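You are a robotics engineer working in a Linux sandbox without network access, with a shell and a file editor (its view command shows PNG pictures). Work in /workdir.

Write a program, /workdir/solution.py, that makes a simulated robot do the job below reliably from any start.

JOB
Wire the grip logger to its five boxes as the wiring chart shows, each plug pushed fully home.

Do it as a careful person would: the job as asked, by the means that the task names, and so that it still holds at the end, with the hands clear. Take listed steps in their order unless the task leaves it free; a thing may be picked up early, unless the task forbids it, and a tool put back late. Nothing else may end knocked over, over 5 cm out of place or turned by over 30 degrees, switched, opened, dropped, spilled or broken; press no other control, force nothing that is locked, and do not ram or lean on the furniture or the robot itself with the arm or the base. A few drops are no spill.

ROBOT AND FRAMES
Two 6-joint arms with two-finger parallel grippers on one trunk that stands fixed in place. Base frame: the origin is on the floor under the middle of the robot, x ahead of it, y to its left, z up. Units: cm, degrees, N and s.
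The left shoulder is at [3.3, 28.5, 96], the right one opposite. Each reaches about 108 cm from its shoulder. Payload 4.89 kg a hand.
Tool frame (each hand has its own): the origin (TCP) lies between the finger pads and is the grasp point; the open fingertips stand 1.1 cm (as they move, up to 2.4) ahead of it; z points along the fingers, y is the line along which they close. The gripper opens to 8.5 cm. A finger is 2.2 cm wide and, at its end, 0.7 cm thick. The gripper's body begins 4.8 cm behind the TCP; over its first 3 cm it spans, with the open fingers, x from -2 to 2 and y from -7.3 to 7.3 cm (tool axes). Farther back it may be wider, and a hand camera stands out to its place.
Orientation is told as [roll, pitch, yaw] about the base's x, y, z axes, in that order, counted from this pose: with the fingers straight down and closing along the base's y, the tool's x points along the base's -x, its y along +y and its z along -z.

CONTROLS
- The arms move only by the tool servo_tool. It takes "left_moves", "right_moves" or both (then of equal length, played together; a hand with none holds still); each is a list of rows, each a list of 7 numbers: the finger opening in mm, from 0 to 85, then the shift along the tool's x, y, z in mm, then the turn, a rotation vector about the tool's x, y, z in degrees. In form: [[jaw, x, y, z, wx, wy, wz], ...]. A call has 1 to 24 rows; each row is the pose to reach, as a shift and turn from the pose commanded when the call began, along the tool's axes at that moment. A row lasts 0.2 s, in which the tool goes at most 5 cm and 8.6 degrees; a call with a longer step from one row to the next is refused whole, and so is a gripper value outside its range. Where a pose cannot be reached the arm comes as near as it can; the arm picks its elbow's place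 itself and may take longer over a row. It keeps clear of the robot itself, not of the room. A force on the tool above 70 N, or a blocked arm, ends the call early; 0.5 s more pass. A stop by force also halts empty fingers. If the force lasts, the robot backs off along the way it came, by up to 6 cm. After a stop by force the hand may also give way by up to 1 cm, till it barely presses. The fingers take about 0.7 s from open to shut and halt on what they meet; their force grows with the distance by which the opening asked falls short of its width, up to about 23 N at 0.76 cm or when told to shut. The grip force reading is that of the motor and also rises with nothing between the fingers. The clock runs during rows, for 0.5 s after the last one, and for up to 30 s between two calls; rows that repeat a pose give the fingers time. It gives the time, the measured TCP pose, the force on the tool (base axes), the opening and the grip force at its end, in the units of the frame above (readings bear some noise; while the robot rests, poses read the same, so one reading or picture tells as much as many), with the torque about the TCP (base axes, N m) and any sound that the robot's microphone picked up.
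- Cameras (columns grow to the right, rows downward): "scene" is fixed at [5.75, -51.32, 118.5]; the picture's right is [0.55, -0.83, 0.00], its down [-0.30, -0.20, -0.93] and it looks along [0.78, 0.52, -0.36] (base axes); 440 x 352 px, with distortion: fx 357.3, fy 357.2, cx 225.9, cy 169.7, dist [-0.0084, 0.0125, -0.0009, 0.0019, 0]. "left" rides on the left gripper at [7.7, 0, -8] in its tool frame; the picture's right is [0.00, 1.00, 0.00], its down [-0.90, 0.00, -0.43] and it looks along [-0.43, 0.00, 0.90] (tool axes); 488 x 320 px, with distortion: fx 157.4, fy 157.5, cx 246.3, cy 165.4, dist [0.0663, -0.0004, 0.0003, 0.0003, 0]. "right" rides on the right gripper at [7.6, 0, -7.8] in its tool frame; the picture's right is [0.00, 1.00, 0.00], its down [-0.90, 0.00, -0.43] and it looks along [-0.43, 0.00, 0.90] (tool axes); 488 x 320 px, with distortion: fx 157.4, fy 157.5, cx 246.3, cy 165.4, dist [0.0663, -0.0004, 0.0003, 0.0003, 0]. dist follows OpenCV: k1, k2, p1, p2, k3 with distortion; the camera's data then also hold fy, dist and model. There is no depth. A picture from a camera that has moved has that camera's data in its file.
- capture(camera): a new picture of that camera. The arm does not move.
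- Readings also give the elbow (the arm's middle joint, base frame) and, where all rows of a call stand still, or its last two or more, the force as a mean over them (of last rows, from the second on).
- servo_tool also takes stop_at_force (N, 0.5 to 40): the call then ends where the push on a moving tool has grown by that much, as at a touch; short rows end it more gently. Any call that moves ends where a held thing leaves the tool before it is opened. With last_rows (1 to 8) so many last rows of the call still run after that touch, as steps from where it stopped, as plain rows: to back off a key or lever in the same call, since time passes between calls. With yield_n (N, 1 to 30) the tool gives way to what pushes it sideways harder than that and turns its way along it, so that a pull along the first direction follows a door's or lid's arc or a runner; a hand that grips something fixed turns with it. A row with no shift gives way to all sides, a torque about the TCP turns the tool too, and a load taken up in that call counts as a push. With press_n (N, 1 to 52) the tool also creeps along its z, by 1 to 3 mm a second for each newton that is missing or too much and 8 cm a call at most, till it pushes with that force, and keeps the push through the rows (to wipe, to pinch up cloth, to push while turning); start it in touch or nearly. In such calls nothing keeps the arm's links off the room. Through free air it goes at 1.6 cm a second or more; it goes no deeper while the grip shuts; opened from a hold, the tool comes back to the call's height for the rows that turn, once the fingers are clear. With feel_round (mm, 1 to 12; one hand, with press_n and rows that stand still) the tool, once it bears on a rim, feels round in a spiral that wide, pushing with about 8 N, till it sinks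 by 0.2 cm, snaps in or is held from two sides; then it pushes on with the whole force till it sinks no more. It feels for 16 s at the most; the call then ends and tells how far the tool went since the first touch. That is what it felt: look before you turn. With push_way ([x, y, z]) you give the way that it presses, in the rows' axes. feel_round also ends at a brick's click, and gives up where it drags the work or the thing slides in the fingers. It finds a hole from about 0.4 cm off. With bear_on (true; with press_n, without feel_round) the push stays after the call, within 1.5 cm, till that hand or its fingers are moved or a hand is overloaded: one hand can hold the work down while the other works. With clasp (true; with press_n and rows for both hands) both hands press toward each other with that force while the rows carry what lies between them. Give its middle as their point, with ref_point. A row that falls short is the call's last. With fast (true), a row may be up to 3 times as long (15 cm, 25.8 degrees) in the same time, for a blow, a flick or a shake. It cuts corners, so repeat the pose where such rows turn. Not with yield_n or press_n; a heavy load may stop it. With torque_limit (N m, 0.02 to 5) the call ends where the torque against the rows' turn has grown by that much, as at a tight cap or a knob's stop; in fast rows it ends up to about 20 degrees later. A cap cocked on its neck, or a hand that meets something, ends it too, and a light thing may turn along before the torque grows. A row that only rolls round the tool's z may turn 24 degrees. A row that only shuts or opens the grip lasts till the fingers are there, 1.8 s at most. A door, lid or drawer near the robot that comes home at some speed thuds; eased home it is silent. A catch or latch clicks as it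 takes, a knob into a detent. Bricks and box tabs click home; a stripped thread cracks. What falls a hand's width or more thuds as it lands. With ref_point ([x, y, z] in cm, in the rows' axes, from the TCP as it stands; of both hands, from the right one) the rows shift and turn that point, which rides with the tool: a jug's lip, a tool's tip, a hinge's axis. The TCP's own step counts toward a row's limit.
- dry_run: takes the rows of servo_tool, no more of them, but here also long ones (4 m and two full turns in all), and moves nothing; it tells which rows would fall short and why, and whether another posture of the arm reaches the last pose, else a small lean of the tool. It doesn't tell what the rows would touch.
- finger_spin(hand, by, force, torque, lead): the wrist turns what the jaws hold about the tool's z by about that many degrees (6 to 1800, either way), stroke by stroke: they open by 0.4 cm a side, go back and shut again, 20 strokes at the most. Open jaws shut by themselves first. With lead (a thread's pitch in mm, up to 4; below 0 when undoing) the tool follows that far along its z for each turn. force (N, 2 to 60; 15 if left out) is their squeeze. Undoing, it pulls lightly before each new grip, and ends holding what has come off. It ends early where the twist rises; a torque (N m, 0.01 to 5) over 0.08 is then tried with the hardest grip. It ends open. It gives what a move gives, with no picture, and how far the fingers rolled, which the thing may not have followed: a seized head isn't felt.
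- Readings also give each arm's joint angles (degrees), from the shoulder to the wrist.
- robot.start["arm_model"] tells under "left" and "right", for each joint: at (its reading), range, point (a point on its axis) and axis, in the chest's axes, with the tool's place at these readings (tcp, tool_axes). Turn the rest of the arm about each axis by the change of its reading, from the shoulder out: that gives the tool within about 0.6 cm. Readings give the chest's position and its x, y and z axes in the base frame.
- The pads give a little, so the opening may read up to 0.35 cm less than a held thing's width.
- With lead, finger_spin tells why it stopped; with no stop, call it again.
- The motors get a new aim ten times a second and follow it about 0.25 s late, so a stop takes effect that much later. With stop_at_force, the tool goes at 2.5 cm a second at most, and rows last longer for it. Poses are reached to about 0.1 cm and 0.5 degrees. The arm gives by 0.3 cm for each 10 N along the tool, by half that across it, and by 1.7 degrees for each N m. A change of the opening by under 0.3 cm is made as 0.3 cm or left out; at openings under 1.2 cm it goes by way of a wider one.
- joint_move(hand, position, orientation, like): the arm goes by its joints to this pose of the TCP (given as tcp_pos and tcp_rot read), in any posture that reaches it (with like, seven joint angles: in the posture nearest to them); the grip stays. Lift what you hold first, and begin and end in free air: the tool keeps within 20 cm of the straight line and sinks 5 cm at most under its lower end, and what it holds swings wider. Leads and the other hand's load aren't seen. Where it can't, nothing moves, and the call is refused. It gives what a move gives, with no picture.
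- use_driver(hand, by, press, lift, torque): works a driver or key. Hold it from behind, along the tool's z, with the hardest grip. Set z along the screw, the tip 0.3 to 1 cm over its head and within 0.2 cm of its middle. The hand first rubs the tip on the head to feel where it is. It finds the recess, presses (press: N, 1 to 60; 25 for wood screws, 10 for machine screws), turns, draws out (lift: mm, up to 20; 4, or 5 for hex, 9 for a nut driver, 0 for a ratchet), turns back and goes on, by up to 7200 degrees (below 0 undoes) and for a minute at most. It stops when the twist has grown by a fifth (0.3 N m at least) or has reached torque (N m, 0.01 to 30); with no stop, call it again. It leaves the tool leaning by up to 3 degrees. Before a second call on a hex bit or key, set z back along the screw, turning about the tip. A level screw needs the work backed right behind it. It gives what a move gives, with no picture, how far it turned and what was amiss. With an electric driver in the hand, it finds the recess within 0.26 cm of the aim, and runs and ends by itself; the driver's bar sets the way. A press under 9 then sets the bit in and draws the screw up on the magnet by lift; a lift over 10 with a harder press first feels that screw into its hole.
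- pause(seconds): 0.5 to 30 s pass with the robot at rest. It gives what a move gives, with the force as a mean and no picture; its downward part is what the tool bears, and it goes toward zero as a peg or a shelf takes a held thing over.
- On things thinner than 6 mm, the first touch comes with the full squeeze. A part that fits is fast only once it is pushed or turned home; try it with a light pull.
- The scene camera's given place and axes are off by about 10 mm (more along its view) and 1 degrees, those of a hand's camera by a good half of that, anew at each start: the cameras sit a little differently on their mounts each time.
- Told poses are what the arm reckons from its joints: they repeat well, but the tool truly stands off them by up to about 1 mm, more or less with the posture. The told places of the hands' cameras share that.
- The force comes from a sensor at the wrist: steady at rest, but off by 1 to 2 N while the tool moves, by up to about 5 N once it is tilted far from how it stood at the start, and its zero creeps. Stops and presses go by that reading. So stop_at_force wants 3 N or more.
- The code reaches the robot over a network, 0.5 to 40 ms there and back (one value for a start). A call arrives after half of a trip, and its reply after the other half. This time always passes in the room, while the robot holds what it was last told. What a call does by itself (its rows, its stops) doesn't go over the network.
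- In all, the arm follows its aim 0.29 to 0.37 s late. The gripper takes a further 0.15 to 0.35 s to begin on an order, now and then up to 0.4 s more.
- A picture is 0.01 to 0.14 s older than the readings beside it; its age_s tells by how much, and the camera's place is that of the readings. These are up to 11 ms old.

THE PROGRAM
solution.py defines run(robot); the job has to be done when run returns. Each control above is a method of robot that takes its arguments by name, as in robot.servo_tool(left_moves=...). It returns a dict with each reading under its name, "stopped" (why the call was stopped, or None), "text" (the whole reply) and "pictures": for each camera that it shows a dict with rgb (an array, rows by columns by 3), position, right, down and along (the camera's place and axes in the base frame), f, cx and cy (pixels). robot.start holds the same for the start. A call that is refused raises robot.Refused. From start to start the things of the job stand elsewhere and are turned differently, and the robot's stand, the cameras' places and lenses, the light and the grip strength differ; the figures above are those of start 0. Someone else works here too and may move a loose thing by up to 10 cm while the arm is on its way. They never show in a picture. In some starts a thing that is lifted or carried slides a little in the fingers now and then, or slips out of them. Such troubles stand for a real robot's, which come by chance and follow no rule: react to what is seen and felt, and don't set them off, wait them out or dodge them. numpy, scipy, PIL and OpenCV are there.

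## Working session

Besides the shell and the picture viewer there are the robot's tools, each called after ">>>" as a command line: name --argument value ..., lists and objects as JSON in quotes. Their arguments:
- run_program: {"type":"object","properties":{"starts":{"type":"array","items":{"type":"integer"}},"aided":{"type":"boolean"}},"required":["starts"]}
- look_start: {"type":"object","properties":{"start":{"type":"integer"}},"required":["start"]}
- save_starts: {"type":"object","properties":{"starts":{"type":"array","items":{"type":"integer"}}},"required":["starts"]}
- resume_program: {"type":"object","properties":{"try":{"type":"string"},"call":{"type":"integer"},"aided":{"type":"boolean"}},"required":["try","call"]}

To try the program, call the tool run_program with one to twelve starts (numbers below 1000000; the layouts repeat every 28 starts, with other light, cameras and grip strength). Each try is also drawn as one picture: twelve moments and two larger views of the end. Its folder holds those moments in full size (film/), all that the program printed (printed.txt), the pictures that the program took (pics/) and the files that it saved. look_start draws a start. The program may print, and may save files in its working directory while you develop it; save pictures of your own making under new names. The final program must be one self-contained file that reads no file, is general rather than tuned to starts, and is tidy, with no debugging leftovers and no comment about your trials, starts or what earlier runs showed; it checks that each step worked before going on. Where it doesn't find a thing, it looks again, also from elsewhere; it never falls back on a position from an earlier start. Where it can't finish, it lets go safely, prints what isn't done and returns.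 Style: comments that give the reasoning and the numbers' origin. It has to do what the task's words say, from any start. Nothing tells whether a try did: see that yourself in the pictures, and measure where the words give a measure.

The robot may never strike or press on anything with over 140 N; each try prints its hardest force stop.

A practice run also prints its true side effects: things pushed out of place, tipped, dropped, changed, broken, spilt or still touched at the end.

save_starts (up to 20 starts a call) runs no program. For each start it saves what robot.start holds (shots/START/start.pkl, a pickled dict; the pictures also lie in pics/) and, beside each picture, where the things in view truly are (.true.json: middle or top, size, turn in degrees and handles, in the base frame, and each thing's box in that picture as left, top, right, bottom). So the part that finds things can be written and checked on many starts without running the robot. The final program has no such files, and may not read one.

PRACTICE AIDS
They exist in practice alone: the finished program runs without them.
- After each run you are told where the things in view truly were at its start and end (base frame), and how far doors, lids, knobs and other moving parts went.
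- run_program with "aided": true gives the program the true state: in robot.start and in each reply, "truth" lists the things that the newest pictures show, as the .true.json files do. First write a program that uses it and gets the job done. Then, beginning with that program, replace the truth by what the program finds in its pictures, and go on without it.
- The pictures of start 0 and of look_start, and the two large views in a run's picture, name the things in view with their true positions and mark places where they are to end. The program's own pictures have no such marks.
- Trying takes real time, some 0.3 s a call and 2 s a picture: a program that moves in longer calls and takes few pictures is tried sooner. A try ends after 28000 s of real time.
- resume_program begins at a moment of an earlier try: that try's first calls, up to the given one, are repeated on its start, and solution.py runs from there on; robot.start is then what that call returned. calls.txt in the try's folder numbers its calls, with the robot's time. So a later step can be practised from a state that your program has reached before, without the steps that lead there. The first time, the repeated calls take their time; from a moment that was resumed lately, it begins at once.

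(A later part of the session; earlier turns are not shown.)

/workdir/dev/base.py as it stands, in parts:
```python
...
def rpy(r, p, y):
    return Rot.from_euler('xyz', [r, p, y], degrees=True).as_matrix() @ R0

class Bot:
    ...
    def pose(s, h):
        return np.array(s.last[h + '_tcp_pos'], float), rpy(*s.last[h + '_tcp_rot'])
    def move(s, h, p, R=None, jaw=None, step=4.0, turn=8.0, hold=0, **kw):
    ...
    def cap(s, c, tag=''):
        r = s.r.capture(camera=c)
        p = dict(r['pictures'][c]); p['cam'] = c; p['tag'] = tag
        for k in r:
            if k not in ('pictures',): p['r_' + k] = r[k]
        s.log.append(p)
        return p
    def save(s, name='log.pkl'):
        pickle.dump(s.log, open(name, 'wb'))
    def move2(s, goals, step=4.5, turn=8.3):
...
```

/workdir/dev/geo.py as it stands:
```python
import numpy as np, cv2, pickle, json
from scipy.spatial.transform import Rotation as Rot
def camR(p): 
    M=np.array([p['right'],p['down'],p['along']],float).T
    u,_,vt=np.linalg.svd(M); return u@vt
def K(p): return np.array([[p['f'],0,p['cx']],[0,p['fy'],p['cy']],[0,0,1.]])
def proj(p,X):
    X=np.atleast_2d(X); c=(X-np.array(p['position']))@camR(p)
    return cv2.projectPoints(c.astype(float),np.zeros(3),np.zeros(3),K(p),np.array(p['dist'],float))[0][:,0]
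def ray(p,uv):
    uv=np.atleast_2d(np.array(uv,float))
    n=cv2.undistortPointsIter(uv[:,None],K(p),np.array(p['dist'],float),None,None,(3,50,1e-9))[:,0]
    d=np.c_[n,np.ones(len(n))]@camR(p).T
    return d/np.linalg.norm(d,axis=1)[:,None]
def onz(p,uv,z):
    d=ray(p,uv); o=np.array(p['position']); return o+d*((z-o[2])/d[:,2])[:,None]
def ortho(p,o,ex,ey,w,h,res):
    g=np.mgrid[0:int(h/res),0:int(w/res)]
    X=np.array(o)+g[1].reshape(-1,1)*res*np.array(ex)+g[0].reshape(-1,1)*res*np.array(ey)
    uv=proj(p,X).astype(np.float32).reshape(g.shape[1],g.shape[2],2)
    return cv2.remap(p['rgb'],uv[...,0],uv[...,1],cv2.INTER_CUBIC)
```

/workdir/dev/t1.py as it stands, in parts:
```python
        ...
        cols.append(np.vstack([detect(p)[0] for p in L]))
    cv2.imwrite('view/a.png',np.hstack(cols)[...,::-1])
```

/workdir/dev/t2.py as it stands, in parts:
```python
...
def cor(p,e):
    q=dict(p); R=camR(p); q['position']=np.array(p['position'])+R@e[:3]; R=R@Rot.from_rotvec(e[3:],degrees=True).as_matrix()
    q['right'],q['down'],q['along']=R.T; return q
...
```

```bash
cd /workdir; cat dev/base.py > solution.py; cat >> solution.py <<'EOF'

def show(r, h, tag=''):
    extra = [l for l in r['text'].split('\n') if 'sound' in l or 'click' in l or 'feel' in l]
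    print(tag, r['clock'], r[h+'_tcp_pos'], r[h+'_tcp_rot'], 'F', r[h+'_contact_force'], 'T', r[h+'_wrist_torque'], 'w', r[h+'_width'], r[h+'_finger_force'], (r['stopped'] or '')[:40], extra)
def truth(b, cam, name):
    r = b.r.capture(camera=cam)
    print('     T', [(t['centre'], t.get('yaw'), t.get('tilt')) for t in r['truth'] if name in t['name'] and 'plug' in t['name']])
def rel(b, h, d, n=1, hold=0, jaw=None, **kw):
    if jaw is not None: b.jaw[h] = jaw
    p, R = b.pose(h); d = R.T @ np.array(d, float) * 10
    rows = [[b.jaw[h], *[float(v) for v in d * k / n], 0, 0, 0] for k in range(1, n + 1)]
    b.last = b.r.servo_tool(**{h + '_moves': rows + [rows[-1]] * hold}, **kw); return b.last
P = {'black': (1.4, .95, 1.3), 'red': (.6, 3.0, 1.5), 'white': (1.45, .9, 1.1), 'green': (1.25, 1.3, 1.3)}
def pick(b, h, name, c, yaw):
    a = yaw + 90; d = np.array([math.cos(math.radians(a)), math.sin(math.radians(a))])
    g = np.array(c) + d * (P[name][0] - 1.9)
    j1 = b.last[h + '_joint angles'][0]
    pl = math.degrees(math.atan2(g[1] - (42 if h == 'left' else -42), g[0] - 6)) + (11 if h == 'left' else -11)
    a = pl + (a - pl + 180) % 360 - 180
    b.move(h, [*g, 92], rpy(0, 0, a / 2), jaw=32)
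    b.move(h, [*g, 86], rpy(0, 0, a))
    b.move(h, [*g, 77.5], rpy(0, 0, a))
    b.move(h, [*g, 76.6], rpy(0, 0, a))
    show(rel(b, h, [0, 0, 0], jaw=0, hold=2), h, 'grip'); z = b.pose(h)[0][2]
    b.move(h, [*g, 86], rpy(0, 0, a))
    return a, z - 74 - P[name][2] / 2
def run(robot):
    b = Bot(robot)
    b.move2({'right': ([55, -45, 100], rpy(0, 0, 0)), 'left': ([55, 30, 100], rpy(0, 0, 0))})
    for h, name, c, yaw, y in (('left', 'black', (67.5, 12.8), 83, 6.7), ('left', 'red', (77.2, 25.2), 84, 2.3), ('right', 'white', (79.1, -33.9), 84, -6.52), ('right', 'green', (69.6, -15.1), 124, -10.92)):
        print('==', name)
        a, dz = pick(b, h, name, c, yaw)
        x0 = 86.46 - 1.9 - P[name][1]
        p = b.pose(h)[0]
        b.move(h, [(p[0] + 78) / 2, (p[1] + y) / 2, 86], rpy(0, 0, a / 2))
        b.move(h, [x0 - 3, y, 84], rpy(0, 0, 0))
        b.move(h, [x0 - 1, y, 77.58 + dz], rpy(0, 0, 0))
        show(b.move(h, [x0 - .3, y, 77.58 + dz], rpy(0, 0, 0)), h); b.cap(h); truth(b, 'scene', name)
        print('x0', x0, 'z', 77.58 + dz)
        st = .2 if P[name][1] < 2 else .35
        for k in range(18):
            r = rel(b, h, [st, 0, 0]); show(r, h)
            if r[h + '_contact_force'][0] < -32: break
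        b.cap(h); truth(b, 'scene', name)
        show(rel(b, h, [-.4, 0, 0]), h, 'back')
        show(rel(b, h, [-.3, 0, 0]), h, 'back')
        show(rel(b, h, [0, 0, 0], jaw=30, hold=3), h, 'open'); b.cap(h); truth(b, 'scene', name)
        rel(b, h, [-1, 0, 8], n=3); b.cap(h)
        b.move(h, [60, 30 if h == 'left' else -35, 100], rpy(0, 0, 0))
    b.save()
EOF
```

```text
(no output)
```

>>> run_program --starts '[0]' --aided true

```text
start 0: the program ran to its end; ended at 163 s after 146 calls; force stops 0; side effects: none; picture: runs/007_start0/film.png
truly, at the start (base frame, cm): black lead middle [76.2, 17.5, 74.2]; black plug middle [67.5, 12.8, 74.6], turned 83.0 degrees; black plug middle [68.9, 24.2, 74.6], turned 83.0 degrees; red lead middle [86.4, 30.6, 77.6]; red plug middle [77.2, 25.2, 74.7], turned 84.0 degrees; red plug middle [78.3, 36.5, 74.7], turned 84.0 degrees; yellow lead middle [79.4, -1.2, 74.3]; yellow plug middle [71.3, -8.5, 74.7], turned 101.0 degrees; yellow plug middle [69.2, 2.7, 74.7], turned 101.0 degrees; white lead middle [82.8, -38.5, 74.2]; white plug middle [81.0, -46.6, 74.5], turned 97.0 degrees; white plug middle [79.1, -33.9, 74.5], turned 84.0 degrees; green lead middle [79.3, -15.4, 74.2]; green plug middle [76.0, -24.5, 74.6], turned 124.0 degrees; green plug middle [69.6, -15.1, 74.6], turned 124.0 degrees
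truly, at the end (base frame, cm): black lead middle [77.0, 16.9, 74.8]; black plug middle [85.1, 6.8, 77.6], turned -90.0 degrees; black plug middle [68.9, 24.2, 74.6], turned 83.0 degrees; red lead middle [82.8, 8.5, 76.9]; red plug middle [85.9, 2.4, 77.6], turned -90.0 degrees; red plug middle [78.9, 26.3, 74.8], turned 8.0 degrees; yellow lead middle [79.4, -1.2, 74.3]; yellow plug middle [71.3, -8.5, 74.7], turned 101.0 degrees; yellow plug middle [69.2, 2.7, 74.7], turned 101.0 degrees; white lead middle [82.8, -38.5, 74.2]; white plug middle [81.0, -46.6, 74.5], turned 97.0 degrees; white plug middle [79.1, -33.9, 74.5], turned 84.0 degrees; green lead middle [78.4, -13.7, 74.9]; green plug middle [75.8, -24.2, 74.6], turned 137.0 degrees; green plug middle [85.2, -10.9, 77.6], turned -90.0 degrees
0, 0.0] F [-0.2, -0.3, 0.3] T [0.07, -0.06, 0.01] w 3.0 0.0  []
     T [([81.0, -46.6, 74.5], 97.0, 90), ([79.1, -33.9, 74.5], 84.0, 90)]
== green
grip 132.4 [70.14, -14.74, 76.59] [-0.1, 0.2, -145.6] F [0.0, 0.0, 0.4] T [0.03, -0.01, 0.02] w 1.52 22.5  []
 141.2 [82.94, -10.95, 79.5] [-0.2, 0.1, 0.0] F [-0.6, -0.2, 0.1] T [0.03, -0.11, 0.01] w 1.52 22.6  []
     T [([75.8, -24.2, 74.6], 138.0, 90), ([83.5, -10.9, 77.5], -90.0, 90)]
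x0 83.25999999999999 z 79.52
 142.1 [83.12, -10.96, 79.51] [-0.2, 0.1, 0.1] F [-1.1, 0.1, -0.4] T [-0.02, -0.17, 0.0] w 1.52 23.3  []
 143.0 [83.34, -10.94, 79.51] [-0.2, 0.1, 0.0] F [-1.0, -0.7, 0.0] T [0.09, -0.14, 0.0] w 1.52 22.7  []
 143.9 [83.49, -10.91, 79.5] [-0.1, 0.2, 0.2] F [-1.7, 1.3, 0.1] T [0.15, -0.02, 0.06] w 1.52 23.1  []
 144.8 [83.64, -10.86, 79.55] [-0.1, 0.3, 0.2] F [-5.1, 1.6, 0.3] T [0.16, 0.01, 0.06] w 1.52 22.6  []
 145.7 [83.78, -10.85, 79.55] [-0.2, 0.3, 0.1] F [-6.4, 1.0, 0.3] T [0.09, 0.04, 0.04] w 1.52 23.1  []
 146.6 [83.99, -10.9, 79.53] [-0.1, 0.2, 0.2] F [-5.0, 2.5, 0.9] T [0.1, 0.0, 0.08] w 1.52 22.9  []
 147.6 [84.11, -10.86, 79.56] [-0.2, 0.4, 0.1] F [-8.3, 0.7, 2.2] T [0.11, 0.08, 0.05] w 1.52 22.6  []
 148.5 [84.19, -10.86, 79.54] [-0.2, 0.6, 0.2] F [-11.7, 1.2, 2.4] T [0.03, 0.12, 0.05] w 1.52 23.1  []
 149.4 [84.28, -10.88, 79.55] [-0.2, 0.8, 0.2] F [-15.9, 1.4, 2.8] T [0.05, 0.13, 0.05] w 1.52 22.9  []
 150.3 [84.67, -10.9, 79.53] [-0.2, 0.5, 0.2] F [-9.6, 1.5, 1.4] T [0.05, 0.04, 0.03] w 1.52 22.5  []
 151.2 [84.68, -10.9, 79.53] [-0.2, 0.6, 0.2] F [-14.8, 0.8, 2.4] T [0.04, 0.1, 0.02] w 1.52 22.6  []
 152.1 [84.7, -10.89, 79.55] [-0.3, 1.0, 0.1] F [-21.6, -0.7, 4.1] T [0.01, 0.17, -0.02] w 1.48 23.1  []
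 153.0 [84.73, -10.89, 79.54] [-0.3, 1.2, 0.1] F [-25.3, -0.4, 5.5] T [-0.02, 0.29, -0.04] w 1.48 23.3  []
 153.9 [84.86, -10.86, 79.47] [-0.3, 1.6, 0.1] F [-28.8, -0.8, 5.3] T [0.01, 0.45, -0.05] w 1.48 22.8  []
 154.8 [84.88, -10.86, 79.45] [-0.3, 1.3, 0.0] F [-35.6, -0.7, 4.3] T [0.06, -0.01, -0.16] w 1.48 22.9  []
     T [([75.8, -24.2, 74.6], 137.0, 90), ([85.3, -10.9, 77.6], -90.0, 91)]
back 155.8 [84.88, -10.87, 79.45] [-0.2, 1.2, 0.1] F [-21.5, 0.9, 3.1] T [0.06, 0.31, -0.02] w 1.48 23.0  []
back 156.7 [84.87, -10.87, 79.44] [-0.2, 0.9, 0.1] F [-14.0, 1.2, 3.2] T [0.02, 0.21, 0.0] w 1.48 22.8  []
open 159.0 [84.86, -10.87, 79.44] [-0.1, 1.0, 0.2] F [-0.3, 0.0, 0.4] T [-0.01, -0.06, -0.01] w 3.0 0.0  []
     T [([75.8, -24.2, 74.6], 137.0, 90), ([85.2, -10.9, 77.6], -90.0, 91)]
```

```bash
cd /workdir; cat runs/007_start0/printed.txt | cut -c1-170 | head -75
```

```text
== black
grip 12.1 [67.95, 12.74, 76.63] [-0.2, -0.1, 172.7] F [0.0, -0.4, 0.4] T [0.05, -0.03, 0.01] w 1.32 22.4  []
 21.6 [83.34, 6.66, 79.53] [-0.1, 0.0, 0.0] F [-0.7, -0.4, -0.1] T [0.04, -0.11, -0.02] w 1.32 22.4  []
     T [([83.8, 6.6, 77.5], -90.0, 90), ([68.9, 24.2, 74.6], 83.0, 90)]
x0 83.60999999999999 z 79.55999999999999
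 22.6 [83.46, 6.66, 79.49] [-0.1, 0.0, 0.0] F [-0.4, -0.1, -0.7] T [0.0, -0.06, 0.0] w 1.32 22.5  []
 23.5 [83.67, 6.7, 79.49] [-0.1, 0.0, 0.0] F [-0.7, -0.6, 0.1] T [0.07, -0.1, -0.02] w 1.32 22.7  []
 24.4 [83.74, 6.77, 79.6] [0.0, 0.1, 0.2] F [-4.8, 3.1, 2.2] T [0.11, 0.04, 0.08] w 1.28 22.6  []
 25.3 [83.89, 6.75, 79.59] [0.1, 0.3, 0.2] F [-6.2, 3.5, 1.6] T [0.16, 0.08, 0.1] w 1.28 22.3  []
 26.2 [84.08, 6.77, 79.58] [0.1, 0.3, 0.2] F [-8.4, 3.3, 3.2] T [0.15, 0.08, 0.1] w 1.28 22.7  []
 27.1 [84.16, 6.77, 79.62] [0.1, 0.4, 0.2] F [-12.3, 3.9, 3.0] T [0.12, 0.12, 0.11] w 1.28 23.2  []
 28.0 [84.5, 6.77, 79.58] [0.1, 0.3, 0.2] F [-8.2, 4.1, 2.5] T [0.11, 0.06, 0.11] w 1.28 22.8  []
 28.9 [84.62, 6.78, 79.59] [0.1, 0.4, 0.2] F [-10.8, 4.6, 3.6] T [0.17, 0.04, 0.1] w 1.28 22.8  []
 29.8 [84.63, 6.78, 79.59] [0.1, 0.5, 0.2] F [-14.5, 4.4, 4.3] T [0.14, 0.13, 0.07] w 1.28 23.0  []
 30.7 [84.64, 6.78, 79.6] [0.2, 0.8, 0.1] F [-21.8, 4.8, 5.3] T [0.16, 0.2, 0.08] w 1.28 22.6  []
 31.6 [84.67, 6.77, 79.58] [0.2, 1.1, 0.1] F [-24.9, 5.9, 5.9] T [0.19, 0.32, 0.07] w 1.28 22.9  []
 32.5 [84.79, 6.77, 79.57] [0.3, 1.6, 0.1] F [-29.5, 6.5, 4.7] T [0.2, 0.45, 0.08] w 1.32 22.8  []
 33.5 [84.95, 6.74, 79.53] [0.4, 1.1, 0.0] F [-34.1, 7.2, 4.9] T [0.25, 0.11, 0.02] w 1.32 22.9  []
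     T [([85.1, 6.7, 77.6], -90.0, 91), ([68.9, 24.2, 74.6], 83.0, 90)]
back 34.4 [84.95, 6.75, 79.52] [0.2, 0.9, 0.1] F [-17.6, 5.4, 1.9] T [0.19, 0.27, 0.07] w 1.32 22.9  []
back 35.3 [84.94, 6.76, 79.51] [0.1, 0.6, 0.1] F [-8.9, 2.5, 1.4] T [0.14, 0.19, 0.02] w 1.32 23.3  []
open 37.6 [84.93, 6.76, 79.52] [0.1, 0.7, 0.1] F [-0.6, -0.6, -0.4] T [0.05, -0.08, 0.0] w 3.0 0.2  []
     T [([85.1, 6.8, 77.6], -90.0, 91), ([68.9, 24.2, 74.6], 83.0, 90)]
== red
grip 51.7 [78.52, 25.24, 77.55] [0.5, 0.2, 172.7] F [0.1, -0.6, 0.4] T [0.1, 0.02, 0.01] w 1.52 22.8  []
 61.1 [81.24, 2.3, 80.47] [-0.1, 0.0, 0.3] F [-0.3, 0.4, 0.3] T [-0.05, -0.04, 0.0] w 1.52 22.9  []
     T [([82.5, 2.3, 77.7], -89.0, 90), ([78.9, 26.3, 74.8], 8.0, 90)]
x0 81.55999999999999 z 80.38
 62.1 [81.65, 2.31, 80.48] [-0.1, 0.0, 0.3] F [-0.5, -0.6, -0.1] T [0.09, -0.06, 0.0] w 1.52 22.8  []
 63.0 [81.95, 2.35, 80.38] [0.0, 0.2, 0.3] F [-0.7, 0.2, -1.7] T [0.03, 0.09, 0.03] w 1.52 23.3  []
 63.9 [82.32, 2.33, 80.39] [-0.1, 0.0, 0.3] F [-0.3, 0.5, -0.5] T [0.1, 0.09, 0.03] w 1.52 22.9  []
 64.8 [82.58, 2.34, 80.37] [0.0, 0.2, 0.0] F [-2.9, 1.0, -0.5] T [0.18, 0.05, 0.08] w 1.52 23.2  []
 65.7 [82.9, 2.36, 80.38] [0.0, 0.2, -0.1] F [-2.3, 0.9, 0.7] T [0.14, 0.12, 0.07] w 1.52 22.4  []
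 66.6 [83.29, 2.35, 80.38] [0.1, 0.3, 0.0] F [-3.2, 1.4, 0.6] T [0.12, 0.02, 0.08] w 1.52 23.1  []
 67.5 [83.5, 2.35, 80.4] [0.1, 0.5, 0.1] F [-9.2, 3.0, 1.2] T [0.16, 0.14, 0.15] w 1.52 22.4  []
 68.4 [83.62, 2.35, 80.42] [0.2, 0.8, 0.0] F [-15.2, 2.8, 2.9] T [0.19, 0.16, 0.14] w 1.52 22.6  []
 69.3 [84.17, 2.37, 80.41] [0.1, 0.5, 0.0] F [-8.0, 2.0, 1.5] T [0.14, 0.19, 0.1] w 1.52 23.3  []
 70.2 [84.55, 2.35, 80.41] [0.2, 0.5, 0.0] F [-8.5, 2.7, 1.0] T [0.19, 0.16, 0.1] w 1.52 23.2  []
 71.2 [84.66, 2.34, 80.42] [0.2, 0.7, -0.1] F [-17.3, 3.3, 2.9] T [0.16, 0.15, 0.08] w 1.52 23.0  []
 72.0 [84.69, 2.33, 80.42] [0.3, 1.3, 0.0] F [-25.6, 6.0, 3.7] T [0.17, 0.33, 0.15] w 1.52 22.7  []
 73.0 [85.03, 2.35, 80.37] [0.3, 1.6, -0.1] F [-25.7, 5.3, 3.6] T [0.19, 0.53, 0.11] w 1.52 22.6  []
 73.9 [85.08, 2.34, 80.35] [0.3, 1.1, 0.0] F [-39.2, 8.8, 4.4] T [0.18, 0.03, 0.16] w 1.52 22.8  []
     T [([85.9, 2.4, 77.6], -90.0, 90), ([78.9, 26.3, 74.8], 8.0, 90)]
back 74.8 [85.08, 2.35, 80.35] [0.3, 1.0, 0.0] F [-24.5, 3.5, 1.7] T [0.28, 0.22, 0.12] w 1.52 22.5  []
back 75.7 [85.08, 2.35, 80.35] [0.2, 1.0, -0.1] F [-13.8, 3.7, 0.0] T [0.13, 0.34, 0.1] w 1.52 22.7  []
open 78.5 [85.08, 2.36, 80.36] [0.2, 1.0, -0.1] F [-0.3, -0.6, 0.5] T [0.07, -0.03, -0.01] w 3.0 0.1  []
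     T [([85.9, 2.4, 77.6], -90.0, 90), ([78.9, 26.3, 74.8], 8.0, 90)]
== white
grip 92.4 [79.53, -33.66, 79.43] [0.5, 0.2, 171.6] F [-0.4, 0.1, 0.3] T [0.0, -0.07, 0.03] w 0.0 17.7  []
 101.2 [83.3, -6.52, 82.49] [0.1, 0.0, 0.1] F [-0.7, -0.1, 0.0] T [0.03, -0.11, 0.01] w 0.0 18.6  []
     T [([81.0, -46.6, 74.5], 97.0, 90), ([79.1, -33.9, 74.5], 84.0, 90)]
x0 83.65999999999998 z 82.46000000000001
 102.1 [83.51, -6.5, 82.45] [0.1, 0.0, 0.1] F [-0.5, -0.2, 0.0] T [0.02, -0.08, 0.03] w 0.0 18.0  []
 103.0 [83.74, -6.47, 82.45] [0.1, 0.0, 0.1] F [-0.4, -0.3, -0.3] T [0.07, -0.09, 0.01] w 0.0 18.5  []
 103.9 [83.94, -6.53, 82.5] [0.1, -0.1, 0.1] F [-0.4, -0.1, 0.2] T [0.04, -0.08, 0.02] w 0.0 18.1  []
 104.8 [84.18, -6.5, 82.46] [0.1, -0.1, 0.1] F [-0.5, -0.2, 0.0] T [0.06, -0.09, 0.0] w 0.0 18.2  []
 105.7 [84.38, -6.51, 82.43] [0.1, 0.0, 0.1] F [-0.6, -0.2, -0.3] T [0.04, -0.11, 0.01] w 0.0 18.3  []
 106.6 [84.54, -6.51, 82.45] [0.1, 0.0, 0.1] F [0.0, 0.1, -0.5] T [0.01, -0.01, -0.01] w 0.0 17.9  []
 107.5 [84.74, -6.49, 82.42] [0.1, 0.0, 0.1] F [-0.3, -0.1, 0.0] T [0.05, -0.05, 0.0] w 0.0 17.9  []
 108.5 [84.97, -6.51, 82.46] [0.1, -0.1, 0.1] F [-0.4, 0.1, 0.2] T [0.01, -0.08, 0.0] w 0.0 17.7  []
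 109.4 [85.14, -6.56, 82.48] [0.1, -0.1, 0.1] F [-0.3, -0.1, 0.4] T [0.02, -0.07, 0.0] w 0.0 18.3  []
 110.3 [85.34, -6.54, 82.44] [0.1, 0.0, 0.1] F [-0.6, -0.4, 0.1] T [0.09, -0.12, 0.0] w 0.0 18.0  []
 111.2 [85.42, -6.52, 82.47] [0.1, 0.1, 0.1] F [-6.6, -1.4, 1.5] T [0.05, -0.12, 0.0] w 0.0 18.0  []
 112.1 [85.43, -6.51, 82.48] [0.1, 0.2, 0.0] F [-13.5, -2.6, 2.0] T [0.05, -0.15, -0.03] w 0.0 17.6  []
 113.0 [85.43, -6.51, 82.48] [0.0, 0.3, 0.0] F [-18.3, -3.0, 2.8] T [0.06, -0.14, -0.05] w 0.0 18.3  []
 113.9 [85.43, -6.51, 82.48] [0.0, 0.4, 0.0] F [-26.7, -5.1, 4.5] T [0.05, -0.15, -0.05] w 0.0 18.3  []
 114.8 [85.43, -6.51, 82.48] [-0.2, 0.4, 0.0] F [-34.8, -7.3, 5.6] T [0.11, -0.17, -0.06] w 0.0 18.1  []
     T [([81.0, -46.6, 74.5], 97.0, 90), ([79.1, -33.9, 74.5], 84.0, 90)]
back 115.7 [85.43, -6.51, 82.47] [-0.2, 0.2, 0.0] F [-21.5, -4.5, 3.2] T [0.06, -0.15, -0.05] w 0.0 18.1  []
back 116.6 [85.42, -6.51, 82.47] [-0.2, 0.0, 0.0] F [-8.6, -2.1, 1.4] T [0.06, -0.09, -0.01] w 0.0 18.0  []
open 119.0 [85.42, -6.52, 82.47] [-0.2, 0.0, 0.0] F [-0.2, -0.3, 0.3] T [0.07, -0.06, 0.01] w 3.0 0.0  []
     T [([81.0, -46.6, 74.5], 97.0, 90), ([79.1, -33.9, 74.5], 84.0, 90)]
== green
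grip 132.4 [70.14, -14.74, 76.59] [-0.1, 0.2, -145.6] F [0.0, 0.0, 0.4] T [0.03, -0.01, 0.02] w 1.52 22.5  []
 141.2 [82.94, -10.95, 79.5] [-0.2, 0.1, 0.0] F [-0.6, -0.2, 0.1] T [0.03, -0.11, 0.01] w 1.52 22.6  []
```

```bash
cd /workdir; cat > dev/t3.py <<'EOF'
import sys; sys.path.insert(0,'dev')
from t2 import *
E,X=pickle.load(open('dev/cal0.pkl','rb')); y0=X[4,1]
L=pickle.load(open('runs/004_start0/log.pkl','rb')); L2=pickle.load(open('runs/006_start0/log.pkl','rb'))
def front(p,yc):
    im=ortho(cor(p,E[p['cam']]),[86.5,y0+yc+20,87],[0,-1,0],[0,0,-1],40,14,0.025*1.0)
    im=cv2.resize(im,None,fx=.55,fy=.55,interpolation=cv2.INTER_AREA); s=.55/.025
    for k in range(41): cv2.line(im,(int(k*s),int(13*s)),(int(k*s),int(14*s)),(255,255,0),1); (k%2==0) and cv2.putText(im,'%d'%(yc+20-k),(int(k*s)-8,int(13*s)-3),0,.35,(255,255,0))
    for k in range(14): cv2.line(im,(0,int(k*s)),(20,int(k*s)),(255,255,0),1); cv2.putText(im,'%d'%(87-k),(22,int(k*s)+4),0,.35,(255,255,0))
    return im
def top(p,yc,z):
    im=ortho(cor(p,E[p['cam']]),[99,y0+yc+20,z],[0,-1,0],[-1,0,0],40,14,0.025)
    im=cv2.resize(im,None,fx=.55,fy=.55,interpolation=cv2.INTER_AREA); s=.55/.025
    for k in range(14): cv2.line(im,(0,int(k*s)),(20,int(k*s)),(255,255,0),1); cv2.putText(im,'%d'%(99-k),(22,int(k*s)+4),0,.35,(255,255,0))
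    return im
cv2.imwrite('view/a.png',np.vstack([np.hstack([front(L[2],20),front(L[7],-26)]),np.hstack([top(L2[12],20,81),top(L2[13],-26,81)])])[...,::-1])
EOF
python3 dev/t3.py
```

```text
(no output)
```

View /workdir/view/a.png

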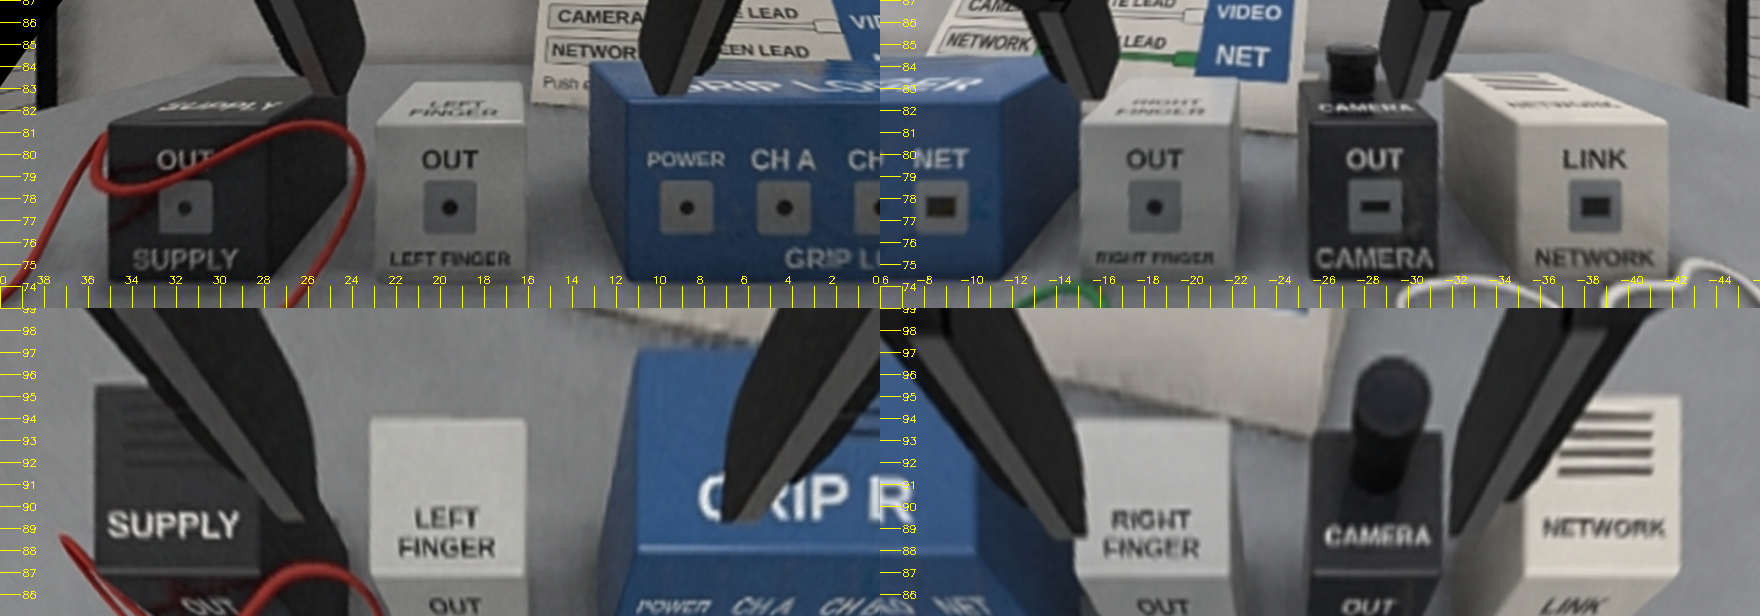

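```bash
mkdir -p /workdir/src; cd /workdir; cat > src/10_head.py <<'EOF'
"""Wire the grip logger to its five boxes.

The hand cameras first survey the row of sockets from several sides, which also shows how each
camera really sits on its mount. Then plug after plug is found on the bench, taken from above
with the camera over its cord, turned towards its socket, pushed home and checked.

Units are cm, degrees and N, in the base frame unless a comment says otherwise.
"""
import math
from dataclasses import dataclass, field

import cv2
import numpy as np
from scipy import ndimage
from scipy.optimize import least_squares
from scipy.spatial.transform import Rotation

UP = np.array([0.0, 0.0, 1.0])
HANDS = ("left", "right")


# ------------------------------------------------------------------ the things on the bench
# Sizes were measured in rectified pictures of the hand cameras.

@dataclass(frozen=True)
class Shape:
    """A kind of plug: a box-shaped body with a pin in front, and the hole that takes it."""
    length: float
    width: float
    height: float
    pin: float
    pin_width: float
    pin_height: float
    round: bool


JACK = Shape(3.0, 1.5, 1.5, 3.0, 0.64, 0.64, True)
PLUGS = {
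    "black": Shape(2.6, 1.3, 1.3, 0.95, 0.55, 0.55, True),
    "red": JACK,
    "yellow": JACK,
    "white": Shape(2.6, 1.7, 1.1, 0.9, 1.2, 0.45, False),
    "green": Shape(2.6, 1.5, 1.3, 1.3, 1.17, 0.8, False),
}
RELIEF = 1.2          # length of the cone between a plug's body and its cord
CORD_RADIUS = 0.23

# The wiring chart: each socket with the lead that it takes, and its place along the row,
# counted to the left from the logger's middle socket.
CHART = (
    ("SUPPLY", "black", 31.5), ("LEFT FINGER", "red", 19.5),
    ("POWER", "black", 8.8), ("CH A", "red", 4.4), ("CH B", "yellow", 0.0),
    ("VIDEO", "white", -4.4), ("NET", "green", -8.8),
    ("RIGHT FINGER", "yellow", -18.5), ("CAMERA", "white", -28.5), ("NETWORK", "green", -38.5),
)
# Each housing: the socket in the middle of its front, how far behind that socket it begins,
# and its width, depth and height. The last one is the camera box's lens.
HOUSINGS = (
    ("SUPPLY", 0.0, 7.4, 8.4, 7.4), ("LEFT FINGER", 0.0, 7.0, 7.0, 7.2),
    ("CH B", 0.0, 23.0, 9.0, 8.4), ("RIGHT FINGER", 0.0, 7.0, 7.0, 7.2),
    ("CAMERA", 0.0, 6.0, 6.0, 7.4), ("NETWORK", 0.0, 7.0, 8.0, 7.4),
    ("CAMERA", 3.0, 2.8, 3.2, 9.8),
)
BENCH_Z = 74.0
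SOCKET_Z = BENCH_Z + 3.6
ROW_X = 86.5          # where the search for the row's front begins
BENCH_DEPTH = 25.6    # from the row's front to the bench's near edge


def heading(yaw):
    """The level unit vector that points along this yaw."""
    return np.array([math.cos(math.radians(yaw)), math.sin(math.radians(yaw)), 0.0])


def wrap(angle):
    return (angle + 180.0) % 360.0 - 180.0


def frame(yaw, pitch=0.0):
    """Columns: ahead (raised by pitch), to the left, and up."""
    ahead, left = heading(yaw), heading(yaw + 90.0)
    c, s = math.cos(math.radians(pitch)), math.sin(math.radians(pitch))
    return np.column_stack([c * ahead + s * UP, left, c * UP - s * ahead])


def ramp(value, low, high):
    """0 at low, 1 at high, straight in between."""
    return np.clip((value - low) / (high - low), 0.0, 1.0)


@dataclass(eq=False)
class Socket:
    name: str
    lead: str
    place: np.ndarray     # the middle of the hole's mouth
    filled: bool = False
    failures: int = 0

    @property
    def shape(self):
        return PLUGS[self.lead]


class Row:
    """The ten sockets and the housings that carry them. All face the same way."""

    def __init__(self, places, yaw=0.0):
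        self.yaw = yaw
        self.axes = frame(yaw)
        self.inward = self.axes[:, 0]
        self.sockets = [Socket(name, lead, place) for (name, lead, _), place in zip(CHART, places)]
        by_name = {s.name: s.place for s in self.sockets}
        self.middle = by_name["CH B"]
        self.blocks = []      # lowest and highest corner of each housing, in the row's axes
        for name, behind, width, depth, height in HOUSINGS:
            x, y, _ = by_name[name] @ self.axes
            self.blocks.append((np.array([x + behind, y - width / 2, BENCH_Z]),
                                np.array([x + behind + depth, y + width / 2, BENCH_Z + height])))

    def depth(self, points):
        """How far points lie behind the row's front (negative: before it)."""
        return (points - self.middle) @ self.inward

    def clearance(self, points):
        """Distance of each point from the nearest housing."""
        local = points @ self.axes
        gaps = [np.linalg.norm(np.maximum(np.maximum(low - local, local - high), 0.0), axis=-1)
                for low, high in self.blocks]
        return np.min(gaps, axis=0)

    def hides(self, eye, points, margin):
        """Whether a housing, grown by the margin, stands between the eye and each point."""
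        start = (eye @ self.axes).astype(np.float32)
        way = (points @ self.axes).astype(np.float32) - start
        way[way == 0] = 1e-6
        hidden = np.zeros(points.shape[:-1], bool)
        for low, high in self.blocks:
            a, b = (low - margin - start) / way, (high + margin - start) / way
            enter, leave = np.minimum(a, b).max(-1), np.maximum(a, b).min(-1)
            hidden |= (enter < leave) & (enter < 1.0) & (leave > 0.0)
        return hidden

EOF
cat > src/20_view.py <<'EOF'

# ------------------------------------------------------------------ pictures

def fingertip(opening):
    """How far the fingertips stand ahead of the TCP: 1.1 open, 2.4 shut, on a 5.7 cm link."""
    return math.sqrt(5.7 ** 2 - (opening / 2 - 0.57) ** 2) - 3.3


class View:
    """A picture of a hand's camera, with the pose of that hand."""

    def __init__(self, hand, picture, tcp, tool, opening, mount):
        self.hand, self.tcp, self.tool, self.opening = hand, tcp, tool, opening
        self.rgb = np.asarray(picture["rgb"], np.float32)
        self.told_eye = np.array(picture["position"], float)
        told = np.column_stack([picture["right"], picture["down"], picture["along"]])
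        self.told_axes = Rotation.from_matrix(told).as_matrix()
        self.focus = np.array([picture["f"], picture.get("fy", picture["f"])])
        self.centre = np.array([picture["cx"], picture["cy"]])
        self.dist = np.array(picture.get("dist", np.zeros(5)), float)
        self.set_mount(mount)

    def set_mount(self, mount):
        """mount: the camera's true shift (cm) and turn (degrees) in its told axes."""
        self.eye = self.told_eye + self.told_axes @ mount[:3]
        self.axes = self.told_axes @ Rotation.from_rotvec(mount[3:], degrees=True).as_matrix()

    def project(self, points):
        """Pixels of points, by OpenCV's lens model; far outside for points behind the camera."""
        local = (points - self.eye) @ self.axes
        depth = np.maximum(local[..., 2], 1e-3)
        x, y = np.clip(local[..., 0] / depth, -3, 3), np.clip(local[..., 1] / depth, -3, 3)
        k1, k2, p1, p2, k3 = self.dist
        r2 = np.minimum(x * x + y * y, 4.0)
        gain = 1 + r2 * (k1 + r2 * (k2 + r2 * k3))
        u = x * gain + 2 * p1 * x * y + p2 * (r2 + 2 * x * x)
        v = y * gain + 2 * p2 * x * y + p1 * (r2 + 2 * y * y)
        return np.stack([u, v], -1) * self.focus + self.centre

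    def sample(self, grid):
        """The colours at a grid of points, and whether the picture shows each of them."""
        pixels = self.project(grid).astype(np.float32)
        rows, columns = self.rgb.shape[:2]
        inside = ((pixels >= 1) & (pixels <= (columns - 2, rows - 2))).all(-1)
        colours = cv2.remap(self.rgb, pixels, None, cv2.INTER_CUBIC, borderMode=cv2.BORDER_REPLICATE)
        return np.maximum(colours, 0.0), inside & ~self.behind_fingers(grid)

    def behind_fingers(self, points):
        """Whether the gripper may be in the line of sight to each point."""
        eye = (self.eye - self.tcp) @ self.tool
        way = (points - self.eye) @ self.tool
        run = np.maximum(-way[..., 0], 1e-3)

        def crossing(x):
            share = (eye[0] - x) / run
            return np.abs(eye[1] + share * way[..., 1]), eye[2] + share * way[..., 2]

        tip, half = fingertip(self.opening), self.opening / 2
        near_y, near_z = crossing(1.3)
        far_y, far_z = crossing(-1.4)
        past_tips = near_z > tip + 0.25
        between = (far_y < half - 0.15) & (near_z > -4.5)
        # The pad's outer side slopes away for 2.5 cm; above that the links spread quickly.
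        above = tip - near_z
        outside = near_y > half + 1.2 + 0.45 * above + 2.2 * np.maximum(above - 2.0, 0.0)
        return ~(past_tips | between | outside)


def plane_grid(origin, across, down, columns, rows, step):
    """Points of a plane, laid out like a picture's pixels."""
    v, u = np.mgrid[0:rows, 0:columns]
    return origin + step * (u[..., None] * across + v[..., None] * down)


# ------------------------------------------------------------------ finding the sockets

FACE_STEP = 0.08      # cm per sample of a housing's front, a little finer than a pixel there
HOLE_HALF = 13        # samples; the pattern then stays within the 2.4 cm plate round a hole


def hole_pattern(shape):
    """A dark hole, a little wider than its pin, on an even plate."""
    size = 2 * HOLE_HALF + 1
    x, y = (np.mgrid[0:4 * size, 0:4 * size][::-1] - 2 * size + 0.5) * FACE_STEP / 4
    a, b = shape.pin_width / 2 + 0.07, shape.pin_height / 2 + 0.07
    hole = np.hypot(x, y) < a if shape.round else (np.abs(x) < a) & (np.abs(y) < b)
    hole = cv2.resize(hole.astype(np.float32), (size, size), interpolation=cv2.INTER_AREA)
    return 1.0 - cv2.GaussianBlur(hole, (0, 0), 1.3)


def hole_scores(view, middle, yaw, shape, reach_y, reach_z):
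    """How like a hole the front looks round a place, so many samples to each side and up and down."""
    across, a, b = heading(yaw - 90.0), reach_y + HOLE_HALF, reach_z + HOLE_HALF
    grid = plane_grid(middle - FACE_STEP * (a * across - b * UP), across, -UP,
                      2 * a + 1, 2 * b + 1, FACE_STEP)
    colours, shown = view.sample(grid)
    grey, pattern = colours.mean(-1), hole_pattern(shape)
    score = cv2.matchTemplate(grey, pattern, cv2.TM_CCOEFF_NORMED)
    inner = (slice(HOLE_HALF, -HOLE_HALF),) * 2
    whole = cv2.erode(shown.astype(np.uint8), np.ones(pattern.shape, np.uint8))[inner] > 0
    # Grain on an even face may look like a hole too, but is far too faint for one.
    dark = cv2.blur(grey, (5, 5))[inner] < 0.9 * cv2.blur(grey, pattern.shape)[inner]
    return np.where(whole & dark, score, 0.0)


def find_row(views):
    """The row's place, to about a centimetre, from the whole pattern of holes; None if unsure."""
    reach = int(70 / FACE_STEP)
    ys = (reach - np.arange(2 * reach + 1)) * FACE_STEP
    middle = np.array([ROW_X, 0.0, SOCKET_Z])
    profiles = {}
    for shape in set(PLUGS.values()):
        # The uncorrected cameras put a hole up to 1.5 cm too high or low and 0.6 cm aside.
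        best = np.max([hole_scores(v, middle, 0.0, shape, reach, 20).max(0) for v in views], axis=0)
        profiles[shape] = ndimage.uniform_filter1d(
            ndimage.maximum_filter1d(ramp(best, 0.7, 0.9), 13), 9)
    votes = sum(np.interp(-(ys + offset), -ys, profiles[PLUGS[lead]], 0.0, 0.0)
                for _, lead, offset in CHART)
    y = ys[votes.argmax()]
    if votes.max() < 5.5 or votes.max() < votes[np.abs(ys - y) > 2.5].max() + 1.0:
        return None
    return Row([middle + (0.0, y + offset, 0.0) for _, _, offset in CHART])


def see_hole(view, socket, yaw, reach):
    """The pixel of a socket's hole if it shows within so many samples of its expected place."""
    score = hole_scores(view, socket.place, yaw, socket.shape, reach, reach)
    v, u = np.unravel_index(score.argmax(), score.shape)
    if not (0 < u < 2 * reach and 0 < v < 2 * reach) or score[v - 1:v + 2, u - 1:u + 2].min() < 0.6:
        return None
    if score[v, u] < 0.86:    # lettering reaches 0.8, clear holes 0.9 and more
        return None

    def peak(a, b, c):
        return 0.5 * (a - c) / min(a - 2 * b + c, -1e-6)

    right, down = u + peak(*score[v, u - 1:u + 2]) - reach, v + peak(*score[v - 1:v + 2, u]) - reach
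    return view.project(socket.place + FACE_STEP * (right * heading(yaw - 90.0) - down * UP))


def adjust(views, row):
    """Fit both camera mounts and all sockets to the holes in the views (bundle adjustment).

    Returns the row, the mounts, and for each hand the number of holes that agree with the fit.
    """
    offsets = np.array([offset for _, _, offset in CHART])
    # Spread of a mount's shift and turn, as the robot's description gives them.
    mount_spread = np.tile([0.5, 0.5, 0.9, 0.6, 0.6, 0.6], 2)
    pixel_spread = 0.25

    def unpack(values):
        mounts = dict(zip(HANDS, values[:12].reshape(2, 6)))
        x, y, yaw = values[12:15]
        places = (x, y, SOCKET_Z) + offsets[:, None] * heading(yaw + 90.0) + values[15:].reshape(-1, 3)
        for view in views:
            view.set_mount(mounts[view.hand])
        return mounts, places, yaw

    def misses(values):
        places = unpack(values)[1]
        return [views[i].project(places[seen]) - pixels for i, seen, pixels in sightings]

    def residuals(values):
        # A socket is held loosely to the row's pattern, so that a hidden one has a place too.
        return np.concatenate([values[:12] / mount_spread, values[14:15] / 3.0, values[15:] / 0.06]
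                              + [miss.ravel() / pixel_spread for miss in misses(values)])

    values = np.concatenate([np.zeros(12), row.middle[:2], np.zeros(1 + 3 * len(CHART))])
    mounts = unpack(values)[0]
    agreeing = dict.fromkeys(HANDS, 0)
    for reach in (20, 8, 5):
        sightings = []
        for i, view in enumerate(views):
            found = {j: see_hole(view, s, row.yaw, reach) for j, s in enumerate(row.sockets)}
            seen = [j for j in found if found[j] is not None]
            if seen:
                sightings.append((i, seen, np.array([found[j] for j in seen])))
        if not sightings:
            return row, mounts, agreeing
        values = least_squares(residuals, values, loss="soft_l1", f_scale=1.5, max_nfev=40).x
        mounts, places, yaw = unpack(values)
        row = Row(places, yaw)
    for (i, _, _), miss in zip(sightings, misses(values)):
        agreeing[views[i].hand] += int((np.linalg.norm(miss, axis=1) < 0.7).sum())
    return row, mounts, agreeing

EOF
cat > dev/lib.py <<'EOF'
import glob, pickle, json, sys, time
import numpy as np
np.set_printoptions(suppress=True, linewidth=200, precision=2)
for f in sorted(glob.glob('/workdir/src/*.py')):
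    exec(compile(open(f).read(), f, 'exec'))
def load_old(s):
    L = pickle.load(open(f'/workdir/runs/006_start{s}/log.pkl', 'rb'))
    return [View(p['cam'], p, p['pos'], p['R'], 8.5, np.zeros(6)) for p in L]
def start_truth(s):
    T = {}
    for c in ('scene', 'left', 'right'):
        for t in json.load(open(f'/workdir/shots/{s%28}/pics/000_{c}.true.json'))['things']:
            if 'plug' in t['name']: T[(t['name'], tuple(t['centre']))] = t
    return list(T.values())
EOF
cat > dev/t4.py <<'EOF'
exec(open('/workdir/dev/lib.py').read())
for s in (0,4,22,23,26,15):
    V=load_old(s); t=time.time()
    row=find_row([V[12],V[13],V[1],V[10]]); t1=time.time()
    y=row.middle[1]
    row,m,ag=adjust(V,row)
    print(s,round(y,2),row.middle,round(row.yaw,2),m['left'],m['right'],ag,round(t1-t,1),round(time.time()-t1,1))
    pickle.dump(([k.place for k in row.sockets],row.yaw,m),open(f'dev/cal{s}.pkl','wb'))
    idx=[2,3,8,9,0,1,10,11,12,13]
    row,m,ag=adjust([V[i] for i in idx],Row([k.place for k in row.sockets]))
    print('     ',row.middle,round(row.yaw,2),m['left'],m['right'],ag)
ims=[]
for v in (V[12],V[13]):
    g=plane_grid(np.array([130,v.eye[1]+60,74]),np.array([0,-1.,0]),np.array([-1.,0,0]),600,400,.2)
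    c,sh=v.sample(g); c[~sh]=c[~sh]*.6+(80,0,0); ims.append(c)
cv2.imwrite('view/a.png',np.hstack(ims)[...,::-1].clip(0,255).astype(np.uint8))
EOF
OMP_NUM_THREADS=1 OPENBLAS_NUM_THREADS=1 python3 dev/t4.py
```

```text
0 -1.76 [86.45 -2.08 77.59] -0.01 [-0.18 -0.    0.54  0.33 -0.06 -0.43] [-0.35 -0.08 -1.53  0.19  0.1   0.22] {'left': 31, 'right': 35} 0.8 2.0
      [86.46 -2.06 77.59] -0.05 [-0.2   0.    0.56  0.29 -0.03 -0.4 ] [-0.32 -0.09 -1.53  0.18  0.09  0.25] {'left': 26, 'right': 29}
4 -7.2 [86.5  -7.07 77.69] 0.08 [ 0.11  0.28 -0.81  0.27  0.1  -0.14] [ 0.08  0.32  0.68 -0.38 -0.15 -0.71] {'left': 13, 'right': 37} 0.6 2.1
      [86.47 -7.07 77.66] 0.04 [ 0.15  0.29 -0.71  0.24 -0.03  0.01] [ 0.07  0.27  0.68 -0.39 -0.12 -0.67] {'left': 8, 'right': 31}
22 -2.48 [86.46 -2.09 77.57] 0.01 [ 0.26 -0.19  0.05 -0.47 -0.26 -0.27] [ 0.81 -0.3   0.62 -0.27  0.07 -0.72] {'left': 34, 'right': 31} 0.5 2.0
      [86.48 -2.07 77.59] -0.01 [ 0.28 -0.17  0.06 -0.51 -0.26 -0.22] [ 0.81 -0.29  0.62 -0.27  0.09 -0.69] {'left': 27, 'right': 25}
23 -6.72 [86.43 -7.03 77.59] 0.08 [-0.26  0.28 -1.02  0.23 -0.34 -0.12] [ 0.09 -0.3   0.01  0.46  0.33  0.58] {'left': 27, 'right': 38} 0.6 2.4
      [86.43 -7.02 77.58] 0.06 [-0.23  0.33 -0.99  0.25 -0.38 -0.04] [ 0.1  -0.32  0.01  0.44  0.33  0.6 ] {'left': 22, 'right': 32}
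26 -12.08 [ 86.4  -11.96  77.61] -0.03 [ 0.11  0.13 -0.4  -0.26  0.58 -0.09] [-0.08 -0.42 -0.33 -0.17  0.26  0.12] {'left': 17, 'right': 30} 0.5 1.8
      [ 86.4  -11.94  77.62] -0.06 [ 0.15  0.19 -0.43 -0.22  0.6  -0.03] [-0.08 -0.41 -0.35 -0.13  0.29  0.13] {'left': 13, 'right': 23}
15 3.84 [86.46  2.98 77.57] 0.02 [-0.29 -0.08 -1.04 -0.18 -0.48 -0.33] [ 0.34  0.32  1.8   0.14  0.45 -0.43] {'left': 35, 'right': 22} 0.6 2.1
      [86.48  2.99 77.59] -0.02 [-0.29 -0.03 -1.04 -0.16 -0.48 -0.27] [ 0.31  0.32  1.81  0.11  0.5  -0.39] {'left': 27, 'right': 18}
```

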